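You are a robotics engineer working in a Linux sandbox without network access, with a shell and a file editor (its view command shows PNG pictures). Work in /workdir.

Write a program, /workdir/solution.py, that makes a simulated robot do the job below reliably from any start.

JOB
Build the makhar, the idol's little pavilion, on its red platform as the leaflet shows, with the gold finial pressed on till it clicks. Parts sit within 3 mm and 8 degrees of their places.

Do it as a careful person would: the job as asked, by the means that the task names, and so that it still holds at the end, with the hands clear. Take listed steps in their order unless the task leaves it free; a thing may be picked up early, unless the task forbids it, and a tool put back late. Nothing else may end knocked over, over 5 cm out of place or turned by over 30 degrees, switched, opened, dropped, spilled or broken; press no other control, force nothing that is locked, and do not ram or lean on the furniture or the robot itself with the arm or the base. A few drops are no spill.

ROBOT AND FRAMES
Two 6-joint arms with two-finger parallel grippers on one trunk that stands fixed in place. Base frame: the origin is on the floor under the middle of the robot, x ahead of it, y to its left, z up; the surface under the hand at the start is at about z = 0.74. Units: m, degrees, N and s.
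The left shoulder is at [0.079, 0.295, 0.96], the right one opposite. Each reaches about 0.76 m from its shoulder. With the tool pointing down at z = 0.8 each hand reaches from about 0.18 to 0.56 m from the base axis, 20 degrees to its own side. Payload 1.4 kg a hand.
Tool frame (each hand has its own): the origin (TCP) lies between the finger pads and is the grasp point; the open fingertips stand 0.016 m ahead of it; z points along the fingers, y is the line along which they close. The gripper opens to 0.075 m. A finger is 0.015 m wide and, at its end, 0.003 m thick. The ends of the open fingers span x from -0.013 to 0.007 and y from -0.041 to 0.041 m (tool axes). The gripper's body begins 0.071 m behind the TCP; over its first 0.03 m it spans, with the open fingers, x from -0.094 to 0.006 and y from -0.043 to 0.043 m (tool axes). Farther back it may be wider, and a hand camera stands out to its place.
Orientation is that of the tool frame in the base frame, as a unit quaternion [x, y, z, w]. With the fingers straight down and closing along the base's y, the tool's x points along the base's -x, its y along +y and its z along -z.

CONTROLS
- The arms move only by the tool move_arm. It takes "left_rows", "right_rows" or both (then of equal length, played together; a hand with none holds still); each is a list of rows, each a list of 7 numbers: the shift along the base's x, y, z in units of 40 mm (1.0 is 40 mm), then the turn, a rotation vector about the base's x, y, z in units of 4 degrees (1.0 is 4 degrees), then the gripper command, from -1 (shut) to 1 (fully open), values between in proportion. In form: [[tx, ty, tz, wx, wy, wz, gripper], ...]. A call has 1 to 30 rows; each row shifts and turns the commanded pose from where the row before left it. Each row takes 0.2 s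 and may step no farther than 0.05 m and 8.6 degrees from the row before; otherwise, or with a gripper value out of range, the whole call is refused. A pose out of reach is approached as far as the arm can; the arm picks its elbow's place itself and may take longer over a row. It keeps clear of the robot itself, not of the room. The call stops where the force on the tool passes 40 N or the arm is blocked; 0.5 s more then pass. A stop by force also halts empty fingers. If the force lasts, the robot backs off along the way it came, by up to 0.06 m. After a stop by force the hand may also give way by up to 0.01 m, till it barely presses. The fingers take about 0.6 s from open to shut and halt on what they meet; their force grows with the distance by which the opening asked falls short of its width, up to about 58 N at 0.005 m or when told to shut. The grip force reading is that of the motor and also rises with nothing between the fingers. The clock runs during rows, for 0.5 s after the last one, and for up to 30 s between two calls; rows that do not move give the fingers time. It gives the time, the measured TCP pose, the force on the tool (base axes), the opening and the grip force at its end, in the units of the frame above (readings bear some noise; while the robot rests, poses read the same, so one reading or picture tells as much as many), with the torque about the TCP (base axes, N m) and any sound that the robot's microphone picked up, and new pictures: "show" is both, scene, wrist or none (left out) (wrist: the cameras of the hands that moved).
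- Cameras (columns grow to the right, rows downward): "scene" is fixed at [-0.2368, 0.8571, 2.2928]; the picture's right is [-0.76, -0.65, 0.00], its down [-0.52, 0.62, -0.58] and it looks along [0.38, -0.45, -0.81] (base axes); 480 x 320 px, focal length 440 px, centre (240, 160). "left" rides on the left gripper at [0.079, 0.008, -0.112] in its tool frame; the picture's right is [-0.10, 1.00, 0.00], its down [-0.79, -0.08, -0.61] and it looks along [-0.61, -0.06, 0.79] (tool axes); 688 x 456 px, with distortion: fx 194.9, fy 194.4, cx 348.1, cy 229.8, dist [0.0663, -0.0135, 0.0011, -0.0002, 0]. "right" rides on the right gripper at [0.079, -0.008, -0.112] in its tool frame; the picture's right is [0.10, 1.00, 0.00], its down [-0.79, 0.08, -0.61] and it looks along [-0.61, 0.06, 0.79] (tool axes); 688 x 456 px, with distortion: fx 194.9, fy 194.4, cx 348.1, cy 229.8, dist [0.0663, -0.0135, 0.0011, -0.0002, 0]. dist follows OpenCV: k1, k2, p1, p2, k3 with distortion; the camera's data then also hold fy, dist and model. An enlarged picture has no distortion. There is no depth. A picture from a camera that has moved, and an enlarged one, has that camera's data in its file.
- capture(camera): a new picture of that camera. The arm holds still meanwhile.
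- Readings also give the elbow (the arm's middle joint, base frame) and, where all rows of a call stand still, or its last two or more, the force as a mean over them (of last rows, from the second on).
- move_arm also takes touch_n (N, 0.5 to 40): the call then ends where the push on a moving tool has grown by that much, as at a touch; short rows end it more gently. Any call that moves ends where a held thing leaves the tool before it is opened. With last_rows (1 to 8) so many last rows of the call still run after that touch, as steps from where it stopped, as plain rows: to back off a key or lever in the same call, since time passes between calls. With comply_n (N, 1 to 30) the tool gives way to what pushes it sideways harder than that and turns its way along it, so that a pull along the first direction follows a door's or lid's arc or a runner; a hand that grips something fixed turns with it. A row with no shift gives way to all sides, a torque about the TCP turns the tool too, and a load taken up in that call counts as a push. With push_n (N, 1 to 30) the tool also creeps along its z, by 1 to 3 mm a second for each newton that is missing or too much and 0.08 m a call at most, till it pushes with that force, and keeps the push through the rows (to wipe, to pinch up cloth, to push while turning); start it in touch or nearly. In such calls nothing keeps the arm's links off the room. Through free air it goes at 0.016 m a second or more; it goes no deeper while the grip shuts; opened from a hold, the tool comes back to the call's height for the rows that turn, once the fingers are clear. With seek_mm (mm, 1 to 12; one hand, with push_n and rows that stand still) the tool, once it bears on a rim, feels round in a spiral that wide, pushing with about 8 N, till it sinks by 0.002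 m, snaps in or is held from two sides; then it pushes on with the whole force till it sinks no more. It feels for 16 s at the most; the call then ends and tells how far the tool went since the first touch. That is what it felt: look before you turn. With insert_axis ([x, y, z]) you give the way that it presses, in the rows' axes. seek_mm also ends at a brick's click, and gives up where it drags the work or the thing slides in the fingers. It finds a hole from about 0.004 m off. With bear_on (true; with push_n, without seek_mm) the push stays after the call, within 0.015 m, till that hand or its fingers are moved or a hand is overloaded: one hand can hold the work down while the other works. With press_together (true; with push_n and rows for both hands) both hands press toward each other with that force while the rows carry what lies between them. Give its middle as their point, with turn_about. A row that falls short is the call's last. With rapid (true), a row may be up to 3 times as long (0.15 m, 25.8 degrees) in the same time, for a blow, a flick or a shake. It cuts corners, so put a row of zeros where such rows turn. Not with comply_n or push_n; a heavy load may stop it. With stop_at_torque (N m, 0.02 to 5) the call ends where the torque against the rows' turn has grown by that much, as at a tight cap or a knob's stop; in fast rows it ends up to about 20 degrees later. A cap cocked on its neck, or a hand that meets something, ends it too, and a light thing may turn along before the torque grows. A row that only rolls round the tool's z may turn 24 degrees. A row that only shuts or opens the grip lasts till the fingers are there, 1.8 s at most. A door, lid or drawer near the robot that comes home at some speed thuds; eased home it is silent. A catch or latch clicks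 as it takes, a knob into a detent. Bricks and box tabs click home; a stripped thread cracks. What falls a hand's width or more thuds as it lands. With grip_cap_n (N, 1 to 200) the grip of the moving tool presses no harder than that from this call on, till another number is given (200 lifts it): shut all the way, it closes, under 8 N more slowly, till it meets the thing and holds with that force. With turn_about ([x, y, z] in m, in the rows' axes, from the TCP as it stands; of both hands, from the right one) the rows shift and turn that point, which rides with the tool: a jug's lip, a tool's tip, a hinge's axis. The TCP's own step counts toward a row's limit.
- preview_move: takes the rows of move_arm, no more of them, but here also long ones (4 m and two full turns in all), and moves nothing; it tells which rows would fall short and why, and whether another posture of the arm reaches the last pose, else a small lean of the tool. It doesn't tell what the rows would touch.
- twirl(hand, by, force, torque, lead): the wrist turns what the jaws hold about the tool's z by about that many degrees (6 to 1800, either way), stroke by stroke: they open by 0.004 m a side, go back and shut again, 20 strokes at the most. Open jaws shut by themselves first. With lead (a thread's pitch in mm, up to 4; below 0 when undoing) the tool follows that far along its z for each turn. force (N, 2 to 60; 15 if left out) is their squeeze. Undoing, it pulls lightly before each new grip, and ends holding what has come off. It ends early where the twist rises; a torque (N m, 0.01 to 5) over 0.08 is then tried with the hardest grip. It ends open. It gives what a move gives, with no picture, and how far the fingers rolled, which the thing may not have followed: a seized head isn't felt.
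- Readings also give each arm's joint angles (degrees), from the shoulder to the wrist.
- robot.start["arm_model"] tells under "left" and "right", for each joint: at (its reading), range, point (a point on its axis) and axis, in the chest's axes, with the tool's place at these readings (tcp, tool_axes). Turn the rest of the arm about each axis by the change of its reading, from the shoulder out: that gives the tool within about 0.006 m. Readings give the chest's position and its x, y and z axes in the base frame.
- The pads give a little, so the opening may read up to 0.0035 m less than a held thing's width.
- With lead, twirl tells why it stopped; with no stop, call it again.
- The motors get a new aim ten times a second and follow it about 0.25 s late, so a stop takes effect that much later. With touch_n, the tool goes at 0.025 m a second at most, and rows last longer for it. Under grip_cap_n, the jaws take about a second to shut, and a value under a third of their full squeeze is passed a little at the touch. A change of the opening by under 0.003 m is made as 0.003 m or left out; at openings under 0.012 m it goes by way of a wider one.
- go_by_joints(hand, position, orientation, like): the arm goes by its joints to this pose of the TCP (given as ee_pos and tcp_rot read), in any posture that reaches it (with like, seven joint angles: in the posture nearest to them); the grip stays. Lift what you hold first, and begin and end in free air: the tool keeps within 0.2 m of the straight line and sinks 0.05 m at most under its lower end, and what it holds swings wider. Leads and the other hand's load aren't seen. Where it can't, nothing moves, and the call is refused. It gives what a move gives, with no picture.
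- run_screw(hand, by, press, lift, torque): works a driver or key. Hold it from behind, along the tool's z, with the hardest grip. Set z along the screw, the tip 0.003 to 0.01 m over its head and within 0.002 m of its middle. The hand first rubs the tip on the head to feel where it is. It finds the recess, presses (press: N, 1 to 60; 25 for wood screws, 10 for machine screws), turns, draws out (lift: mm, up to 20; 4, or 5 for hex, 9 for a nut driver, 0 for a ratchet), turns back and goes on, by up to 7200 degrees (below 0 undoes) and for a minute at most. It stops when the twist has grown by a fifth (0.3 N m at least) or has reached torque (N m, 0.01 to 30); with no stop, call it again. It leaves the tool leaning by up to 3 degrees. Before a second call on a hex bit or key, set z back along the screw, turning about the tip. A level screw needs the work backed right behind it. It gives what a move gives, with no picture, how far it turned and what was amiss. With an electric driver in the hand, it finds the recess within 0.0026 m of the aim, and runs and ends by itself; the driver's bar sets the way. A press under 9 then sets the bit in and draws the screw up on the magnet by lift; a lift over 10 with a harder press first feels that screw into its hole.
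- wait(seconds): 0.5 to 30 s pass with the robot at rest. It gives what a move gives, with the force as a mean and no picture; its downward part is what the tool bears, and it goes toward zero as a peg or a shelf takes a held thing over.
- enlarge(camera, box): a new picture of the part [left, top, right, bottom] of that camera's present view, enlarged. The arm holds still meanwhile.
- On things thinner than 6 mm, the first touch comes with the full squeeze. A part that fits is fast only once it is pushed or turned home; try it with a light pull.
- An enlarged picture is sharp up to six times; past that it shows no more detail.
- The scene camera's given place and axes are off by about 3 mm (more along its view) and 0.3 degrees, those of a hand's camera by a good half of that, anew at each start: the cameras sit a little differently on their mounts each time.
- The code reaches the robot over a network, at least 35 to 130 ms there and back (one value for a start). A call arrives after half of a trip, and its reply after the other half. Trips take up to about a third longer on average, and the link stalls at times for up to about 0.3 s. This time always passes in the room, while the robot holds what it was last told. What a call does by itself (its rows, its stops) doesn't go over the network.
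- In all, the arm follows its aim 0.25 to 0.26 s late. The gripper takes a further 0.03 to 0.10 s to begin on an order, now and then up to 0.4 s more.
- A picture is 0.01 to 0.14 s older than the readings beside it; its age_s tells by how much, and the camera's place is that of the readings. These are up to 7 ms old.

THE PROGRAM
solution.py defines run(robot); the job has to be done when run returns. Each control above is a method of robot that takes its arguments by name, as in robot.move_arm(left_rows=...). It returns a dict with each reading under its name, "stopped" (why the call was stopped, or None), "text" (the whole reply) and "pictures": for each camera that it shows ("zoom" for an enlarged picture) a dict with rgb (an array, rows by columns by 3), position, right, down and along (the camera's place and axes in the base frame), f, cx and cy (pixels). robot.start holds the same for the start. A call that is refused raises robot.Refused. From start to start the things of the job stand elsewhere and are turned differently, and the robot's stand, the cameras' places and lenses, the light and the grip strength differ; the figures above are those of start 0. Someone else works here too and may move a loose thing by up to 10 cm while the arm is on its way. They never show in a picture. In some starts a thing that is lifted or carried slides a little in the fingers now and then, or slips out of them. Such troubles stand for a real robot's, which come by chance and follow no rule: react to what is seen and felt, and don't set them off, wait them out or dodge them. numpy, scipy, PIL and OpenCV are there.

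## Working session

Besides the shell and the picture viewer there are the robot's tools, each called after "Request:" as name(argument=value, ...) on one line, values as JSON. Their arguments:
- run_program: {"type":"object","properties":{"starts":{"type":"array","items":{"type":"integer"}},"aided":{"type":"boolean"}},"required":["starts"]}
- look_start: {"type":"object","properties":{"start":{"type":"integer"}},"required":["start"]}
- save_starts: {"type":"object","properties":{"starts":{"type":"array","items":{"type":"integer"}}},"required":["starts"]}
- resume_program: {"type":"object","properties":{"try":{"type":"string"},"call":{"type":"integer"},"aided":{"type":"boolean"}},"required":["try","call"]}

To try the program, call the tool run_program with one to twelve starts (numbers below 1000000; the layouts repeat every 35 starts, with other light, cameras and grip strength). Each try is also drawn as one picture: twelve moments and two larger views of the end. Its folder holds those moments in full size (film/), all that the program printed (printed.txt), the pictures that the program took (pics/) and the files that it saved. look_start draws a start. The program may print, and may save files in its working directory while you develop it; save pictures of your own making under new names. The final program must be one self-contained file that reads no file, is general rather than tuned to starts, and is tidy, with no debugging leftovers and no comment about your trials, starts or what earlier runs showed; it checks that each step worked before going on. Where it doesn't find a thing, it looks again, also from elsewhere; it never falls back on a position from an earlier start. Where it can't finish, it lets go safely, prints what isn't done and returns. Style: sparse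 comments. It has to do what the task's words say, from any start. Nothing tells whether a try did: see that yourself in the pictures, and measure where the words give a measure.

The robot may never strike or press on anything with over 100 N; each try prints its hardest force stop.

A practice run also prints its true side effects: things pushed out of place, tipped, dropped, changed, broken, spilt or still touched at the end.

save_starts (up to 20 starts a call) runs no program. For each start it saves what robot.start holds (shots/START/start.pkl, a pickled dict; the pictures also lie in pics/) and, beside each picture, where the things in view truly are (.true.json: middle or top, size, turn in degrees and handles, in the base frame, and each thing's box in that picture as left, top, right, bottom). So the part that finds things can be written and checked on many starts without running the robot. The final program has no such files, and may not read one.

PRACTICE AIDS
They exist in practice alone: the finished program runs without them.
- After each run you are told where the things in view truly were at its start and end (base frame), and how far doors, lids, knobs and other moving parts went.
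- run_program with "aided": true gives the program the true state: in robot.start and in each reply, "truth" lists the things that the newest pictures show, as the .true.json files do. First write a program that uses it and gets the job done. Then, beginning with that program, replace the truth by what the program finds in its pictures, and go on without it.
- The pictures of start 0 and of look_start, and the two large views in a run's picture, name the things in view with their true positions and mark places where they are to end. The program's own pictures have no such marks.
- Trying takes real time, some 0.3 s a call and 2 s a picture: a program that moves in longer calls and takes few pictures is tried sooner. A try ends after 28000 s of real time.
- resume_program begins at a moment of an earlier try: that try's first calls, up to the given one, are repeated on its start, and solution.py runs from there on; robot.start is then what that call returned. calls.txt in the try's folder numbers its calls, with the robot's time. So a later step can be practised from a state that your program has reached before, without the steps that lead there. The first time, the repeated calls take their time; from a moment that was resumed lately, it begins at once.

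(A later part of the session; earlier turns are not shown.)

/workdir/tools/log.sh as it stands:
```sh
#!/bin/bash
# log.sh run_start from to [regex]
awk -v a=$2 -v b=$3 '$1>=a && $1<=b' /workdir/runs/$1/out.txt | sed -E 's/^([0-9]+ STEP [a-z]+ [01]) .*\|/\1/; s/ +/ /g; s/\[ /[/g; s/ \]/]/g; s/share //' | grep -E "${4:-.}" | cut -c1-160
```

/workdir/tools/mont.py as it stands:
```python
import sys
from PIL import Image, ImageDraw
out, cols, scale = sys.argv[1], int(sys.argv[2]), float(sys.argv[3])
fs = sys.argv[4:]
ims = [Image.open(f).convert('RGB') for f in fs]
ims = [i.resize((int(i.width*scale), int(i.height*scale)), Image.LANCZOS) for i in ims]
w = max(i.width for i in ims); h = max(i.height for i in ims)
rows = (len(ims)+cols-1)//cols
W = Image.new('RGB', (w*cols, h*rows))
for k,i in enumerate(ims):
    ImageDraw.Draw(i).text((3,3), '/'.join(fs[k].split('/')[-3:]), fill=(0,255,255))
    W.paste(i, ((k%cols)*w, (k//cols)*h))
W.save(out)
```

Request:
run_program(starts=[0,2,8,9,41,45,50,55,36,39,46,51])

```text
start 0: the program ran to its end; ended at 929 s after 1010 calls; force stops 0; side effects: none; picture: runs/021_start0/film.png
truly, at the start (base frame, m): red platform middle [0.49, 0.071, 0.759], turned -92.0 degrees; yellow seat middle [0.322, 0.242, 0.761], turned -16.0 degrees; green back panel middle [0.483, -0.335, 0.812], turned 0.0 degrees; green railing middle [0.438, -0.125, 0.779], turned -90.0 degrees; green railing middle [0.438, -0.225, 0.779], turned -90.0 degrees; cream pillar middle [0.61, -0.345, 0.859], turned -90.0 degrees; cream pillar middle [0.61, -0.265, 0.859], turned -90.0 degrees; cream pillar middle [0.61, -0.185, 0.859], turned -90.0 degrees; cream pillar middle [0.61, -0.105, 0.859], turned -90.0 degrees; red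 beam middle [0.334, -0.175, 0.766], turned -90.0 degrees; orange arch middle [0.493, -0.18, 0.783], turned -90.0 degrees; red beam middle [0.388, -0.175, 0.766], turned -90.0 degrees; orange arch middle [0.549, -0.18, 0.783], turned -90.0 degrees; red roof middle [0.543, 0.315, 0.794], turned -90.0 degrees; yellow corner dome middle [0.345, 0.467, 0.768], turned 77.0 degrees; yellow corner dome middle [0.47, 0.474, 0.768], turned -78.0 degrees
truly, at the end (base frame, m): red platform middle [0.486, 0.069, 0.759], turned -95.0 degrees; yellow seat middle [0.491, 0.068, 0.777], turned 85.0 degrees; green back panel middle [0.541, 0.064, 0.816], turned 85.0 degrees; green railing middle [0.493, 0.147, 0.783], turned -5.0 degrees; green railing middle [0.479, -0.009, 0.783], turned -5.0 degrees; cream pillar middle [0.534, -0.014, 0.857], turned -63.0 degrees; cream pillar middle [0.424, -0.003, 0.857], turned -81.0 degrees; cream pillar middle [0.439, 0.152, 0.857], turned -52.0 degrees; cream pillar middle [0.548, 0.141, 0.857], turned -82.0 degrees; red beam middle [0.493, 0.147, 0.924], turned -5.0 degrees; orange arch middle [0.541, 0.064, 0.915], turned -95.0 degrees; red beam middle [0.479, -0.009, 0.924], turned 175.0 degrees; orange arch middle [0.432, 0.074, 0.915], turned -96.0 degrees; red roof middle [0.486, 0.07, 0.984], turned -95.0 degrees; yellow corner dome middle [0.548, 0.141, 0.964], turned 67.0 degrees; yellow corner dome middle [0.424, -0.004, 0.964], turned -177.0 degrees

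start 2: the program ran to its end; ended at 910 s after 993 calls; force stops 0; side effects: none; picture: runs/021_start2/film.png
truly, at the start (base frame, m): red platform middle [0.464, 0.014, 0.759], turned -102.0 degrees; yellow seat middle [0.301, 0.184, 0.759], turned 50.0 degrees; green back panel middle [0.483, -0.385, 0.812], turned 0.0 degrees; green railing middle [0.438, -0.175, 0.779], turned -90.0 degrees; green railing middle [0.438, -0.275, 0.779], turned -90.0 degrees; cream pillar middle [0.61, -0.395, 0.859], turned -90.0 degrees; cream pillar middle [0.61, -0.315, 0.859], turned -90.0 degrees; cream pillar middle [0.61, -0.235, 0.859], turned -90.0 degrees; cream pillar middle [0.61, -0.155, 0.859], turned -90.0 degrees; red beam middle [0.334, -0.225, 0.766], turned -90.0 degrees; orange arch middle [0.493, -0.23, 0.783], turned -90.0 degrees; red beam middle [0.388, -0.225, 0.766], turned -90.0 degrees; orange arch middle [0.549, -0.23, 0.783], turned -90.0 degrees; red roof middle [0.543, 0.265, 0.794], turned -90.0 degrees; yellow corner dome middle [0.314, 0.441, 0.768], turned -72.0 degrees; yellow corner dome middle [0.351, 0.5, 0.756], turned -177.0 degrees
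truly, at the end (base frame, m): red platform middle [0.463, 0.014, 0.759], turned -102.0 degrees; yellow seat middle [0.468, 0.013, 0.777], turned 168.0 degrees; green back panel middle [0.517, 0.003, 0.816], turned 78.0 degrees; green railing middle [0.48, 0.09, 0.783], turned -12.0 degrees; green railing middle [0.448, -0.062, 0.783], turned 168.0 degrees; cream pillar middle [0.426, 0.102, 0.857], turned -27.0 degrees; cream pillar middle [0.501, -0.074, 0.857], turned -57.0 degrees; cream pillar middle [0.394, -0.051, 0.857], turned -12.0 degrees; cream pillar middle [0.533, 0.079, 0.857], turned -102.0 degrees; red beam middle [0.479, 0.09, 0.924], turned -12.0 degrees; orange arch middle [0.517, 0.002, 0.915], turned -102.0 degrees; red beam middle [0.447, -0.063, 0.924], turned 168.0 degrees; orange arch middle [0.409, 0.025, 0.915], turned -102.0 degrees; red roof middle [0.464, 0.014, 0.984], turned -102.0 degrees; yellow corner dome middle [0.534, 0.08, 0.964], turned -102.0 degrees; yellow corner dome middle [0.394, -0.051, 0.964], turned -67.0 degrees

start 8: the program ran to its end; ended at 1063 s after 1027 calls; force stops 0; side effects: none; picture: runs/021_start8/film.png
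truly, at the start (base frame, m): red platform middle [0.551, 0.115, 0.759], turned -86.0 degrees; yellow seat middle [0.328, 0.291, 0.761], turned -136.0 degrees; green back panel middle [0.483, -0.285, 0.812], turned 0.0 degrees; green railing middle [0.438, -0.075, 0.779], turned -90.0 degrees; green railing middle [0.438, -0.175, 0.779], turned -90.0 degrees; cream pillar middle [0.61, -0.295, 0.859], turned -90.0 degrees; cream pillar middle [0.61, -0.215, 0.859], turned -90.0 degrees; cream pillar middle [0.61, -0.135, 0.859], turned -90.0 degrees; cream pillar middle [0.61, -0.055, 0.859], turned -90.0 degrees; red beam middle [0.334, -0.125, 0.766], turned -90.0 degrees; orange arch middle [0.493, -0.13, 0.783], turned -90.0 degrees; red beam middle [0.388, -0.125, 0.766], turned -90.0 degrees; orange arch middle [0.549, -0.13, 0.783], turned -90.0 degrees; red roof middle [0.544, 0.425, 0.794], turned -93.0 degrees; yellow corner dome middle [0.402, 0.592, 0.75], turned 20.0 degrees; yellow corner dome middle [0.522, 0.572, 0.756], turned -5.0 degrees
truly, at the end (base frame, m): red platform middle [0.51, 0.117, 0.759], turned -86.0 degrees; yellow seat middle [0.515, 0.117, 0.777], turned 4.0 degrees; green back panel middle [0.565, 0.12, 0.816], turned 94.0 degrees; green railing middle [0.505, 0.195, 0.783], turned 4.0 degrees; green railing middle [0.516, 0.039, 0.783], turned 4.0 degrees; cream pillar middle [0.571, 0.043, 0.857], turned -56.0 degrees; cream pillar middle [0.461, 0.035, 0.857], turned -71.0 degrees; cream pillar middle [0.45, 0.191, 0.857], turned -56.0 degrees; cream pillar middle [0.56, 0.199, 0.857], turned -71.0 degrees; red beam middle [0.505, 0.194, 0.924], turned 4.0 degrees; orange arch middle [0.456, 0.113, 0.915], turned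 -86.0 degrees; red beam middle [0.516, 0.039, 0.924], turned 4.0 degrees; orange arch middle [0.566, 0.121, 0.915], turned -86.0 degrees; red roof middle [0.51, 0.118, 0.984], turned -86.0 degrees; yellow corner dome middle [0.45, 0.191, 0.964], turned -161.0 degrees; yellow corner dome middle [0.571, 0.043, 0.964], turned -44.0 degrees

start 9: the program ran to its end; ended at 742 s after 841 calls; force stops 0; side effects: none; picture: runs/021_start9/film.png
truly, at the start (base frame, m): red platform middle [0.482, 0.07, 0.759], turned 15.0 degrees; yellow seat middle [0.355, 0.246, 0.76], turned 57.0 degrees; green back panel middle [0.533, -0.335, 0.812], turned 0.0 degrees; green railing middle [0.488, -0.125, 0.779], turned -90.0 degrees; green railing middle [0.488, -0.225, 0.779], turned -90.0 degrees; cream pillar middle [0.66, -0.345, 0.859], turned -90.0 degrees; cream pillar middle [0.66, -0.265, 0.859], turned -90.0 degrees; cream pillar middle [0.66, -0.185, 0.859], turned -90.0 degrees; cream pillar middle [0.66, -0.105, 0.859], turned -90.0 degrees; red beam middle [0.384, -0.175, 0.766], turned -90.0 degrees; orange arch middle [0.422, -0.288, 0.765], turned 4.0 degrees; red beam middle [0.438, -0.175, 0.766], turned -90.0 degrees; orange arch middle [0.599, -0.18, 0.783], turned -90.0 degrees; red roof middle [0.593, 0.315, 0.794], turned -90.0 degrees; yellow corner dome middle [0.576, 0.45, 0.768], turned 160.0 degrees; yellow corner dome middle [0.394, 0.472, 0.768], turned 67.0 degrees
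truly, at the end (base frame, m): red platform middle [0.482, 0.07, 0.759], turned 15.0 degrees; yellow seat middle [0.372, -0.491, 0.749], turned -134.0 degrees; green back panel middle [0.533, -0.335, 0.812], turned 0.0 degrees; green railing middle [0.488, -0.125, 0.779], turned -90.0 degrees; green railing middle [0.488, -0.225, 0.779], turned -90.0 degrees; cream pillar middle [0.66, -0.345, 0.859], turned -90.0 degrees; cream pillar middle [0.66, -0.265, 0.859], turned -90.0 degrees; cream pillar middle [0.66, -0.185, 0.859], turned -90.0 degrees; cream pillar middle [0.66, -0.105, 0.859], turned -90.0 degrees; red beam middle [0.384, -0.175, 0.766], turned -90.0 degrees; orange arch middle [0.422, -0.288, 0.765], turned 4.0 degrees; red beam middle [0.438, -0.175, 0.766], turned -90.0 degrees; orange arch middle [0.599, -0.18, 0.783], turned -90.0 degrees; red roof middle [0.593, 0.315, 0.794], turned -90.0 degrees; yellow corner dome middle [0.576, 0.45, 0.768], turned 160.0 degrees; yellow corner dome middle [0.394, 0.472, 0.768], turned 67.0 degrees
Not finished: the seat couldn't be put in place. Not in place: ['seat', 'railing', 'railing', 'back panel', 'pillar', 'pillar', 'pillar', 'pillar', 'beam', 'beam', 'arch', 'arch', 'roof', 'corner dome', 'corner dome', 'corner dome', 'corner dome', 'orange dome', 'green dome', 'finial']

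start 41: the program ran to its end; ended at 1057 s after 1072 calls; force stops 0; side effects: none; picture: runs/021_start41/film.png
truly, at the start (base frame, m): red platform middle [0.46, -0.045, 0.759], turned -95.0 degrees; yellow seat middle [0.353, 0.14, 0.761], turned -90.0 degrees; green back panel middle [0.483, -0.435, 0.812], turned 0.0 degrees; green railing middle [0.438, -0.225, 0.779], turned -90.0 degrees; green railing middle [0.438, -0.325, 0.779], turned -90.0 degrees; cream pillar middle [0.61, -0.445, 0.859], turned -90.0 degrees; cream pillar middle [0.61, -0.365, 0.859], turned -90.0 degrees; cream pillar middle [0.61, -0.285, 0.859], turned -90.0 degrees; cream pillar middle [0.61, -0.205, 0.859], turned -90.0 degrees; red beam middle [0.334, -0.275, 0.766], turned -90.0 degrees; orange arch middle [0.493, -0.28, 0.783], turned -90.0 degrees; red beam middle [0.388, -0.275, 0.766], turned -90.0 degrees; orange arch middle [0.549, -0.28, 0.783], turned -90.0 degrees; red roof middle [0.543, 0.215, 0.794], turned -90.0 degrees; yellow corner dome middle [0.539, 0.445, 0.756], turned -44.0 degrees; yellow corner dome middle [0.539, 0.35, 0.768], turned -16.0 degrees
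truly, at the end (base frame, m): red platform middle [0.468, -0.062, 0.759], turned -96.0 degrees; yellow seat middle [0.474, -0.063, 0.777], turned 174.0 degrees; green back panel middle [0.523, -0.068, 0.816], turned 84.0 degrees; green railing middle [0.477, 0.015, 0.783], turned 174.0 degrees; green railing middle [0.46, -0.14, 0.783], turned -6.0 degrees; cream pillar middle [0.531, 0.009, 0.857], turned -66.0 degrees; cream pillar middle [0.405, -0.134, 0.857], turned -110.0 degrees; cream pillar middle [0.515, -0.146, 0.857], turned -80.0 degrees; cream pillar middle [0.422, 0.021, 0.857], turned -87.0 degrees; red beam middle [0.477, 0.015, 0.924], turned -6.0 degrees; orange arch middle [0.523, -0.068, 0.915], turned -96.0 degrees; red beam middle [0.46, -0.14, 0.924], turned 174.0 degrees; orange arch middle [0.414, -0.056, 0.915], turned -96.0 degrees; red roof middle [0.468, -0.061, 0.984], turned -96.0 degrees; yellow corner dome middle [0.531, 0.01, 0.964], turned -71.0 degrees; yellow corner dome middle [0.515, -0.145, 0.964], turned -6.0 degrees

start 45: the program ran to its end; ended at 1021 s after 1062 calls; force stops 0; side effects: none; picture: runs/021_start45/film.png
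truly, at the start (base frame, m): red platform middle [0.477, -0.044, 0.759], turned -91.0 degrees; yellow seat middle [0.3, 0.133, 0.758], turned 0.0 degrees; green back panel middle [0.483, -0.435, 0.812], turned 0.0 degrees; green railing middle [0.438, -0.225, 0.779], turned -90.0 degrees; green railing middle [0.438, -0.325, 0.779], turned -90.0 degrees; cream pillar middle [0.61, -0.445, 0.859], turned -90.0 degrees; cream pillar middle [0.61, -0.365, 0.859], turned -90.0 degrees; cream pillar middle [0.61, -0.285, 0.859], turned -90.0 degrees; cream pillar middle [0.61, -0.205, 0.859], turned -90.0 degrees; red beam middle [0.334, -0.275, 0.766], turned -90.0 degrees; orange arch middle [0.493, -0.28, 0.783], turned -90.0 degrees; red beam middle [0.388, -0.275, 0.766], turned -90.0 degrees; orange arch middle [0.549, -0.28, 0.783], turned -90.0 degrees; red roof middle [0.543, 0.215, 0.794], turned -90.0 degrees; yellow corner dome middle [0.535, 0.422, 0.756], turned 157.0 degrees; yellow corner dome middle [0.475, 0.457, 0.756], turned -35.0 degrees
truly, at the end (base frame, m): red platform middle [0.477, -0.062, 0.759], turned -91.0 degrees; yellow seat middle [0.482, -0.062, 0.777], turned 180.0 degrees; green back panel middle [0.532, -0.062, 0.816], turned 89.0 degrees; green railing middle [0.477, 0.016, 0.783], turned 179.0 degrees; green railing middle [0.477, -0.14, 0.783], turned -1.0 degrees; cream pillar middle [0.532, 0.016, 0.857], turned -64.0 degrees; cream pillar middle [0.421, -0.139, 0.857], turned -16.0 degrees; cream pillar middle [0.531, -0.14, 0.857], turned -75.0 degrees; cream pillar middle [0.423, 0.016, 0.857], turned -47.0 degrees; red beam middle [0.477, 0.016, 0.924], turned 179.0 degrees; orange arch middle [0.532, -0.063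, 0.915], turned -91.0 degrees; red beam middle [0.476, -0.14, 0.924], turned 179.0 degrees; orange arch middle [0.422, -0.062, 0.915], turned -91.0 degrees; red roof middle [0.477, -0.061, 0.984], turned -90.0 degrees; yellow corner dome middle [0.421, -0.139, 0.964], turned 120.0 degrees; yellow corner dome middle [0.423, 0.017, 0.964], turned -61.0 degrees

start 50: the program ran to its end; ended at 947 s after 975 calls; force stops 0; side effects: none; picture: runs/021_start50/film.png
truly, at the start (base frame, m): red platform middle [0.464, -0.003, 0.759], turned 13.0 degrees; yellow seat middle [0.3, 0.199, 0.759], turned -67.0 degrees; green back panel middle [0.483, -0.385, 0.812], turned 0.0 degrees; green railing middle [0.438, -0.175, 0.779], turned -90.0 degrees; green railing middle [0.438, -0.275, 0.779], turned -90.0 degrees; cream pillar middle [0.61, -0.395, 0.859], turned -90.0 degrees; cream pillar middle [0.61, -0.315, 0.859], turned -90.0 degrees; cream pillar middle [0.61, -0.235, 0.859], turned -90.0 degrees; cream pillar middle [0.61, -0.155, 0.859], turned -90.0 degrees; red beam middle [0.334, -0.225, 0.766], turned -90.0 degrees; orange arch middle [0.493, -0.23, 0.783], turned -90.0 degrees; red beam middle [0.388, -0.225, 0.766], turned -90.0 degrees; orange arch middle [0.549, -0.23, 0.783], turned -90.0 degrees; red roof middle [0.543, 0.265, 0.794], turned -90.0 degrees; yellow corner dome middle [0.366, 0.487, 0.756], turned -91.0 degrees; yellow corner dome middle [0.321, 0.457, 0.756], turned 85.0 degrees
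truly, at the end (base frame, m): red platform middle [0.464, -0.002, 0.759], turned 13.0 degrees; yellow seat middle [0.463, 0.003, 0.777], turned -167.0 degrees; green back panel middle [0.451, 0.052, 0.816], turned 13.0 degrees; green railing middle [0.54, 0.016, 0.783], turned -77.0 degrees; green railing middle [0.388, -0.019, 0.783], turned -77.0 degrees; cream pillar middle [0.375, 0.034, 0.857], turned -2.0 degrees; cream pillar middle [0.552, -0.038, 0.857], turned -62.0 degrees; cream pillar middle [0.401, -0.073, 0.857], turned -17.0 degrees; cream pillar middle [0.527, 0.069, 0.857], turned -122.0 degrees; red beam middle [0.54, 0.015, 0.924], turned -77.0 degrees; orange arch middle [0.451, 0.051, 0.915], turned -167.0 degrees; red beam middle [0.388, -0.02, 0.924], turned -77.0 degrees; orange arch middle [0.477, -0.056, 0.915], turned -167.0 degrees; red roof middle [0.463, -0.002, 0.984], turned -167.0 degrees; yellow corner dome middle [0.401, -0.074, 0.964], turned 15.0 degrees; yellow corner dome middle [0.375, 0.034, 0.964], turned -40.0 degrees

start 55: the program ran to its end; ended at 1267 s after 1280 calls; force stops 0; side effects: none; picture: runs/021_start55/film.png
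truly, at the start (base frame, m): red platform middle [0.558, 0.109, 0.759], turned -95.0 degrees; yellow seat middle [0.403, 0.29, 0.761], turned -90.0 degrees; green back panel middle [0.512, -0.283, 0.812], turned -1.0 degrees; green railing middle [0.469, -0.072, 0.779], turned -91.0 degrees; green railing middle [0.468, -0.172, 0.779], turned -91.0 degrees; cream pillar middle [0.639, -0.294, 0.859], turned -91.0 degrees; cream pillar middle [0.64, -0.214, 0.859], turned -91.0 degrees; cream pillar middle [0.64, -0.134, 0.859], turned -91.0 degrees; cream pillar middle [0.641, -0.054, 0.859], turned -91.0 degrees; red beam middle [0.364, -0.121, 0.766], turned -91.0 degrees; orange arch middle [0.523, -0.128, 0.783], turned -91.0 degrees; red beam middle [0.418, -0.122, 0.766], turned -91.0 degrees; orange arch middle [0.727, -0.208, 0.766], turned -78.0 degrees; red roof middle [0.593, 0.365, 0.794], turned -90.0 degrees; yellow corner dome middle [0.38, 0.583, 0.756], turned -61.0 degrees; yellow corner dome middle [0.386, 0.514, 0.768], turned 129.0 degrees
truly, at the end (base frame, m): red platform middle [0.525, 0.091, 0.759], turned -95.0 degrees; yellow seat middle [0.53, 0.091, 0.777], turned -5.0 degrees; green back panel middle [0.581, 0.087, 0.816], turned 85.0 degrees; green railing middle [0.532, 0.169, 0.783], turned -5.0 degrees; green railing middle [0.52, 0.014, 0.783], turned -4.0 degrees; cream pillar middle [0.574, 0.009, 0.857], turned -65.0 degrees; cream pillar middle [0.464, 0.018, 0.857], turned -66.0 degrees; cream pillar middle [0.477, 0.173, 0.857], turned -64.0 degrees; cream pillar middle [0.586, 0.165, 0.857], turned -78.0 degrees; red beam middle [0.531, 0.169, 0.924], turned -5.0 degrees; orange arch middle [0.58, 0.087, 0.915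], turned -94.0 degrees; red beam middle [0.519, 0.013, 0.924], turned 175.0 degrees; red roof middle [0.525, 0.092, 0.984], turned -94.0 degrees; yellow corner dome middle [0.464, 0.018, 0.964], turned 33.0 degrees; yellow corner dome middle [0.574, 0.009, 0.964], turned 156.0 degrees; yellow corner dome middle [0.586, 0.165, 0.964], turned -137.0 degrees

start 36: the program ran to its end; ended at 1110 s after 1081 calls; force stops 0; side effects: none; picture: runs/021_start36/film.png
truly, at the start (base frame, m): red platform middle [0.545, -0.043, 0.759], turned -90.0 degrees; yellow seat middle [0.309, 0.131, 0.761], turned 59.0 degrees; green back panel middle [0.483, -0.435, 0.812], turned 0.0 degrees; green railing middle [0.438, -0.225, 0.779], turned -90.0 degrees; green railing middle [0.438, -0.325, 0.779], turned -90.0 degrees; cream pillar middle [0.61, -0.445, 0.859], turned -90.0 degrees; cream pillar middle [0.61, -0.365, 0.859], turned -90.0 degrees; cream pillar middle [0.61, -0.285, 0.859], turned -90.0 degrees; cream pillar middle [0.61, -0.205, 0.859], turned -90.0 degrees; red beam middle [0.334, -0.275, 0.766], turned -90.0 degrees; orange arch middle [0.493, -0.28, 0.783], turned -90.0 degrees; red beam middle [0.388, -0.275, 0.766], turned -90.0 degrees; orange arch middle [0.549, -0.28, 0.783], turned -90.0 degrees; red roof middle [0.543, 0.215, 0.794], turned -90.0 degrees; yellow corner dome middle [0.46, 0.452, 0.756], turned -25.0 degrees; yellow corner dome middle [0.297, 0.422, 0.756], turned -64.0 degrees
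truly, at the end (base frame, m): red platform middle [0.544, -0.043, 0.759], turned -89.0 degrees; yellow seat middle [0.549, -0.043, 0.777], turned 1.0 degrees; green back panel middle [0.599, -0.043, 0.816], turned 91.0 degrees; green railing middle [0.545, -0.121, 0.783], turned -179.0 degrees; green railing middle [0.543, 0.035, 0.783], turned 1.0 degrees; cream pillar middle [0.598, 0.035, 0.857], turned -59.0 degrees; cream pillar middle [0.489, -0.122, 0.857], turned -48.0 degrees; cream pillar middle [0.6, -0.12, 0.857], turned -69.0 degrees; cream pillar middle [0.488, 0.034, 0.857], turned -56.0 degrees; red beam middle [0.543, 0.035, 0.924], turned 0.0 degrees; orange arch middle [0.598, -0.042, 0.915], turned -90.0 degrees; red beam middle [0.544, -0.121, 0.924], turned -180.0 degrees; orange arch middle [0.489, -0.043, 0.915], turned -90.0 degrees; red roof middle [0.543, -0.043, 0.984], turned -89.0 degrees; yellow corner dome middle [0.598, 0.035, 0.964], turned -42.0 degrees; yellow corner dome middle [0.488, 0.035, 0.964], turned -24.0 degrees

start 39: the program ran to its end; ended at 899 s after 949 calls; force stops 0; side effects: none; picture: runs/021_start39/film.png
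truly, at the start (base frame, m): red platform middle [0.414, -0.079, 0.759], turned -87.0 degrees; yellow seat middle [0.353, 0.09, 0.761], turned -90.0 degrees; green back panel middle [0.483, -0.485, 0.812], turned 0.0 degrees; green railing middle [0.438, -0.275, 0.779], turned -90.0 degrees; green railing middle [0.438, -0.375, 0.779], turned -90.0 degrees; cream pillar middle [0.61, -0.495, 0.859], turned -90.0 degrees; cream pillar middle [0.61, -0.415, 0.859], turned -90.0 degrees; cream pillar middle [0.61, -0.335, 0.859], turned -90.0 degrees; cream pillar middle [0.61, -0.255, 0.859], turned -90.0 degrees; red beam middle [0.334, -0.325, 0.766], turned -90.0 degrees; orange arch middle [0.493, -0.33, 0.783], turned -90.0 degrees; red beam middle [0.388, -0.325, 0.766], turned -90.0 degrees; orange arch middle [0.549, -0.33, 0.783], turned -90.0 degrees; red roof middle [0.543, 0.165, 0.794], turned -90.0 degrees; yellow corner dome middle [0.342, 0.38, 0.756], turned -60.0 degrees; yellow corner dome middle [0.323, 0.302, 0.768], turned 159.0 degrees
truly, at the end (base frame, m): red platform middle [0.414, -0.08, 0.759], turned -87.0 degrees; yellow seat middle [0.42, -0.079, 0.777], turned -177.0 degrees; green back panel middle [0.469, -0.077, 0.816], turned 93.0 degrees; green railing middle [0.419, -0.158, 0.783], turned -177.0 degrees; green railing middle [0.41, -0.002, 0.783], turned 3.0 degrees; cream pillar middle [0.364, -0.161, 0.857], turned 21.0 degrees; cream pillar middle [0.465, 0.002, 0.857], turned -55.0 degrees; cream pillar middle [0.474, -0.154, 0.857], turned -26.0 degrees; cream pillar middle [0.354, -0.005, 0.857], turned 3.0 degrees; red beam middle [0.418, -0.158, 0.924], turned -177.0 degrees; orange arch middle [0.359, -0.083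, 0.915], turned -87.0 degrees; red beam middle [0.41, -0.002, 0.924], turned -177.0 degrees; orange arch middle [0.469, -0.077, 0.915], turned 93.0 degrees; red roof middle [0.414, -0.079, 0.984], turned -86.0 degrees; yellow corner dome middle [0.355, -0.005, 0.964], turned 90.0 degrees; yellow corner dome middle [0.473, -0.154, 0.964], turned 125.0 degrees

start 46: the program ran to its end; ended at 975 s after 957 calls; force stops 0; side effects: none; picture: runs/021_start46/film.png
truly, at the start (base frame, m): red platform middle [0.467, 0.065, 0.759], turned 7.0 degrees; yellow seat middle [0.353, 0.24, 0.761], turned -90.0 degrees; green back panel middle [0.483, -0.335, 0.812], turned 0.0 degrees; green railing middle [0.438, -0.125, 0.779], turned -90.0 degrees; green railing middle [0.438, -0.225, 0.779], turned -90.0 degrees; cream pillar middle [0.61, -0.345, 0.859], turned -90.0 degrees; cream pillar middle [0.61, -0.265, 0.859], turned -90.0 degrees; cream pillar middle [0.61, -0.185, 0.859], turned -90.0 degrees; cream pillar middle [0.61, -0.105, 0.859], turned -90.0 degrees; red beam middle [0.334, -0.175, 0.766], turned -90.0 degrees; orange arch middle [0.493, -0.18, 0.783], turned -90.0 degrees; red beam middle [0.388, -0.175, 0.766], turned -90.0 degrees; orange arch middle [0.549, -0.18, 0.783], turned -90.0 degrees; red roof middle [0.543, 0.315, 0.794], turned -90.0 degrees; yellow corner dome middle [0.537, 0.555, 0.756], turned 49.0 degrees; yellow corner dome middle [0.319, 0.542, 0.756], turned 108.0 degrees
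truly, at the end (base frame, m): red platform middle [0.463, 0.07, 0.759], turned 4.0 degrees; yellow seat middle [0.463, 0.075, 0.777], turned -86.0 degrees; green back panel middle [0.459, 0.13, 0.816], turned 4.0 degrees; green railing middle [0.541, 0.077, 0.783], turned -86.0 degrees; green railing middle [0.385, 0.064, 0.783], turned -86.0 degrees; cream pillar middle [0.381, 0.12, 0.857], turned -40.0 degrees; cream pillar middle [0.545, 0.022, 0.857], turned -56.0 degrees; cream pillar middle [0.537, 0.131, 0.857], turned -23.0 degrees; cream pillar middle [0.389, 0.01, 0.857], turned -26.0 degrees; red beam middle [0.541, 0.076, 0.924], turned -86.0 degrees; orange arch middle [0.459, 0.125, 0.915], turned -176.0 degrees; red beam middle [0.386, 0.065, 0.924], turned -86.0 degrees; orange arch middle [0.467, 0.016, 0.915], turned -176.0 degrees; red roof middle [0.463, 0.071, 0.984], turned -176.0 degrees; yellow corner dome middle [0.537, 0.131, 0.964], turned -6.0 degrees; yellow corner dome middle [0.389, 0.01, 0.964], turned -147.0 degrees
Not finished: the finial couldn't be put in place. Not in place: ['finial']

start 51: the program ran to its end; ended at 634 s after 681 calls; force stops 0; side effects: none; picture: runs/021_start51/film.png
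truly, at the start (base frame, m): red platform middle [0.465, 0.125, 0.759], turned -14.0 degrees; yellow seat middle [0.393, 0.296, 0.761], turned 80.0 degrees; green back panel middle [0.533, -0.285, 0.812], turned 0.0 degrees; green railing middle [0.488, -0.075, 0.779], turned -90.0 degrees; green railing middle [0.488, -0.175, 0.779], turned -90.0 degrees; cream pillar middle [0.66, -0.295, 0.859], turned -90.0 degrees; cream pillar middle [0.66, -0.215, 0.859], turned -90.0 degrees; cream pillar middle [0.66, -0.135, 0.859], turned -90.0 degrees; cream pillar middle [0.66, -0.055, 0.859], turned -90.0 degrees; red beam middle [0.384, -0.125, 0.766], turned -90.0 degrees; orange arch middle [0.543, -0.13, 0.783], turned -90.0 degrees; red beam middle [0.438, -0.125, 0.766], turned -90.0 degrees; orange arch middle [0.599, -0.13, 0.783], turned -90.0 degrees; red roof middle [0.593, 0.365, 0.794], turned -90.0 degrees; yellow corner dome middle [0.432, 0.608, 0.756], turned 18.0 degrees; yellow corner dome middle [0.569, 0.598, 0.756], turned 158.0 degrees
truly, at the end (base frame, m): red platform middle [0.465, 0.125, 0.759], turned -14.0 degrees; yellow seat middle [0.466, 0.13, 0.777], turned 76.0 degrees; green back panel middle [0.477, 0.179, 0.816], turned 166.0 degrees; green railing middle [0.54, 0.107, 0.783], turned -104.0 degrees; green railing middle [0.389, 0.144, 0.783], turned -104.0 degrees; cream pillar middle [0.527, 0.053, 0.857], turned -59.0 degrees; cream pillar middle [0.402, 0.197, 0.857], turned -44.0 degrees; cream pillar middle [0.554, 0.16, 0.857], turned -44.0 degrees; cream pillar middle [0.376, 0.091, 0.857], turned -73.0 degrees; red beam middle [0.54, 0.106, 0.924], turned -104.0 degrees; orange arch middle [0.477, 0.179, 0.916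], turned -14.0 degrees; red beam middle [0.39, 0.144, 0.924], turned -104.0 degrees; orange arch middle [0.6, -0.129, 0.783], turned -90.0 degrees; red roof middle [0.593, 0.365, 0.794], turned -90.0 degrees; yellow corner dome middle [0.432, 0.608, 0.756], turned 18.0 degrees; yellow corner dome middle [0.569, 0.598, 0.756], turned 158.0 degrees
Not finished: the arch couldn't be put in place. Not in place: ['arch', 'roof', 'corner dome', 'corner dome', 'corner dome', 'corner dome', 'orange dome', 'green dome', 'finial']
```

```bash
cd /workdir; cat > tools/ev.sh <<'E'
#!/bin/bash
# notable events of a run
for d in /workdir/runs/$1_*; do echo "== ${d##*_}: $(grep -E "TROUBLE|CLICK|CRASH|END|TEXT|PREVIEW|BLOCKED|FORGET|FINAL \[\(|MISS" $d/out.txt | grep -v "heard: snap" | sed -E 's/ share.*MISS.*/ MISS/; s/ +/ /g; s/np.float64//g; s/array//g; s/ real.*cpu/ cpu/; s/ sim.*//; s/LOOK (l|r)[a-z]+/\1/' | cut -c1-${2:-110} | uniq -f1 | head -${3:-16} | tr '\n' '|')"; done
E
chmod +x tools/ev.sh; tools/ev.sh 021; grep -h -A1 "heard: snap" runs/021_*/out.txt | grep BEAR | awk '{printf "%s ",$4}'
```

```text
== start0: 226 BLOCKED 10.6 of 12.0|237 BLOCKED 9.4 of 12.0|250 BLOCKED 9.2 of 12.0|984 CLICK True|1010 END placed 20 cpu 47|
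== start2: 862 l green dome MISS|865 TROUBLE the green dome isn't where it was|868 l green dome MISS|967 CLICK True|993 END placed 20 cpu 44|
== start36: 86 l corner dome MISS|95 r corner dome MISS|205 BLOCKED 11.0 of 12.0|219 BLOCKED 10.8 of 12.0|325 BLOCKED 14.2 of 16.8|339 BLOCKED 12.8 of 16.8|458 BLOCKED 15.2 of 16.8|468 BLOCKED 15.3 of 16.8|649 TROUBLE the fingers don't get round the arch|961 r green dome MISS|1059 CLICK True|1081 END placed 20 cpu 48|
== start39: 580 r pillar MISS|838 r green dome MISS|925 CLICK True|949 END placed 20 cpu 40|
== start41: 268 BLOCKED 11.2 of 12.0|391 BLOCKED 14.1 of 16.8|403 BLOCKED 13.7 of 16.8|423 BLOCKED 13.5 of 16.8|468 BLOCKED 14.4 of 16.8|698 l roof MISS|701 TROUBLE the roof isn't where it was|1047 CLICK True|1072 END placed 20 cpu 89|
== start45: 202 BLOCKED 10.6 of 12.0|383 BLOCKED 13.8 of 16.8|392 BLOCKED 13.7 of 16.8|411 BLOCKED 13.5 of 16.8|424 BLOCKED 13.6 of 16.8|998 l roof MISS|1036 CLICK True|1062 END placed 20 cpu 98|
== start46: 297 r back panel MISS|306 TROUBLE the fingers don't get round the back panel|674 l roof MISS|677 TROUBLE the roof isn't where it was|680 l roof MISS|927 l green dome MISS|953 TROUBLE no finial can be brought to its place|957 END placed 19 cpu 289|
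== start50: 173 BLOCKED 11.2 of 12.0|420 BLOCKED 15.2 of 16.8|505 r pillar MISS|951 CLICK True|962 l railing MISS|975 END placed 20 cpu 43|
== start51: 140 r seat MISS|178 r railing MISS|277 r back panel MISS|284 BLOCKED 10.0 of 12.0|469 BLOCKED 14.4 of 16.8|481 BLOCKED 13.5 of 16.8|493 BLOCKED 14.1 of 16.8|677 TROUBLE the fingers don't get round the arch|677 TROUBLE no arch can be brought to its place|681 END placed 11 cpu 50|
== start55: 9 l arch MISS|42 r arch MISS|64 l arch MISS|90 r arch MISS|90 FORGET arch|114 r arch MISS|144 l arch MISS|151 r arch MISS|173 l arch MISS|173 FORGET arch|218 r arch MISS|238 l arch MISS|244 r arch MISS|586 BLOCKED 15.0 of 16.8|597 BLOCKED 14.7 of 16.8|608 BLOCKED 15.1 of 16.8|
== start8: 374 BLOCKED 13.9 of 16.8|668 r arch MISS|725 l corner dome MISS|728 TROUBLE the corner dome isn't where it was|731 l corner dome MISS|1003 CLICK True|1027 END placed 20 cpu 60|
== start9: 9 l arch MISS|37 r arch MISS|142 BLOCKED 9.0 of 10.0|155 BLOCKED 7.9 of 10.0|168 BLOCKED 8.1 of 10.0|182 BLOCKED 9.3 of 10.0|195 BLOCKED 9.4 of 10.0|209 BLOCKED 8.9 of 10.0|210 TROUBLE the seat won't go in|224 r seat MISS|234 BLOCKED 9.4 of 10.0|237 r seat MISS|248 BLOCKED 9.1 of 10.0|253 r seat MISS|263 BLOCKED 9.1 of 10.0|266 r seat MISS|
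15 15 21 18 9 15 24 18 12 
```

```bash
cd /workdir; tools/log.sh 021_start9 0 160 "seat|HOVER|ENTRY|WIDTH|HELD|MOUNT|platform"; grep -o "LOOK.*seat.*#[0-9]*" runs/021_start9/out.txt | wc -l
```

```text
3 MOUNT left 0.95 [-1.14 -0.89 0.06]
5 IDENT left [0.46 0.08 0.71] platform n 300 q 0.75 s 7 tilt 5 {'platform': 0.75} #1
24 IDENT left [0.36 0.25 0.75] seat n 150 q 0.96 s 5 tilt 19 {'seat': 0.96} #18
32 MOUNT right 0.97 [2.52 -0.2 -0.31]
33 LOOK right platform 1.00 n 300 q 0.74 s 2 [4.98 5.44 6.25 1.88 0.69 -0.07] #24
42 LOOK right seat 1.00 n 122 q 0.91 s 0 [0.33 0.17 -0.48 0.2 -0.26 -0.11] #38
51 LOOK left platform 1.00 n 300 q 0.73 s 6 [9.81 4.31 6.09 0.1 -1. -0.12] #45
61 LOOK left seat 1.00 n 191 q 0.95 s 1 [-0.06 0.43 -0.17 0.13 0.02 0.13] #56
72 LOOK right platform 0.88 n 300 q 0.70 s 2 [-1.44 -1.96 -0.04 0.21 0.01 0.08] #62
84 LOOK left platform 0.98 n 300 q 0.81 s 0 [0.41 -0.61 0.4 -0.11 -0.05 0.04] #73
102 IDENT left [0.37 0.24 0.75] seat n 193 q 0.96 s 6 tilt 19 {'seat': 0.96} #80
111 CHECKPOINT seat real 145 cpu 19 sim 46
111 PLAN seat [0.4]
111 PICK seat right rest [0.36 0.24 0.77] lean 50 grasp [-7.04 -0. 19.2] [0.61 0. -0.79]
114 LOOK right seat 1.00 n 122 q 0.91 s 1 [0.17 1.06 0.64 0.1 -0.59 0.2] #84
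116 LOOK right seat 1.00 n 122 q 0.87 s 1 [0.47 -0.74 0.27 -0.28 0.03 -0.22] #85
118 WIDTH 51.4 for 52.0
121 LOOK right seat 0.90 n 93 q 0.85 s 0 [-0.2 -0.11 0.62 -0.19 0.16 -0.44] #86
121 HELD [1.98 0.56] width 51.4
121 INSERT seat right [0. 0.01 0.03] lean 38 [43.32 52.29 78.59 14.62 -17.06 23.24]
124 LOOK left platform 1.00 n 300 q 0.79 s 4 [3.33 -0.02 -1.01 0.23 -0.41 0.12] #87
127 LOOK right platform 0.71 n 300 q 0.69 s 1 [-0.76 -0.81 -0.46 -0.15 0.25 0.03] #88
128 LOOK right seat 0.88 n 94 q 0.85 s 0 [-0.16 -0.03 -0.1 -0.21 -0.1 -0.03] #89
129 LOOK left platform 1.00 n 300 q 0.81 s 3 [-0.49 -0.01 -0.1 -0.04 0.05 -0.17] #90
130 LOOK left seat 0.68 n 67 q 0.88 s 1 [-0.33 -0.09 0.13 -0.17 0.35 0.1] #91
134 LOOK right platform 0.64 n 300 q 0.73 s 1 [-0.27 0.08 0.37 -0.01 0.07 -0.09] #92
135 LOOK right seat 0.88 n 95 q 0.83 s 0 [0.15 0.04 -0.02 0.04 -0.33 -0.03] #93
136 LOOK left platform 0.95 n 300 q 0.81 s 2 [0.25 0.25 -0.14 0.05 -0.12 0.02] #94
137 LOOK left seat 0.78 n 79 q 0.87 s 6 [0.78 0.17 0.23 0.5 -0.04 0.36] #95
137 HOVER [0.16 -0.34 4.15 0.1 -0.18 0.11] sd [0.13 0.14 0.12]
142 ENTRY [0.32 -0.04 -0.97 0.12 0.03 0.13]
144 LOOK right platform 0.59 n 300 q 0.77 s 8 [0.36 0.21 1.49 0.06 0.11 0.09] #96
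145 LOOK right seat 0.88 n 94 q 0.79 s 0 [-0.11 -0.01 -0.01 -0.06 -0.03 -0.02] #97
146 LOOK left platform 0.91 n 300 q 0.78 s 0 [-0.07 0.18 -0.15 0.02 -0.01 -0.01] #98
147 LOOK left seat 0.78 n 81 q 0.87 s 1 [-0.15 0.01 -0.05 0.24 0.34 -0.07] #99
150 HOVER [0.44 -0.7 1.45 -0.16 -0.02 0.14] sd [0.28 0.27 0.32]
155 ENTRY [-0.15 0.46 -2.06 0.02 0.1 0.13]
157 LOOK right platform 0.56 n 300 q 0.78 s 3 [-0.52 0.52 -0.04 0.15 -0.03 0.13] #100
158 LOOK right seat 0.88 n 94 q 0.79 s 0 [0.1 0.04 -0.01 -0.05 -0.07 -0.] #101
159 LOOK left platform 0.91 n 300 q 0.83 s 1 [0.07 0.23 0.12 -0.04 -0.05 0.05] #102
160 LOOK left seat 0.76 n 80 q 0.86 s 6 [0.52 -0.02 0.73 0.03 0.26 -0.03] #103
124
```

```bash
cd /workdir; python tools/mont.py /tmp/a.png 2 1.0 runs/021_start9/k/{1,73,94,96}.jpg
```

```text
(no output)
```

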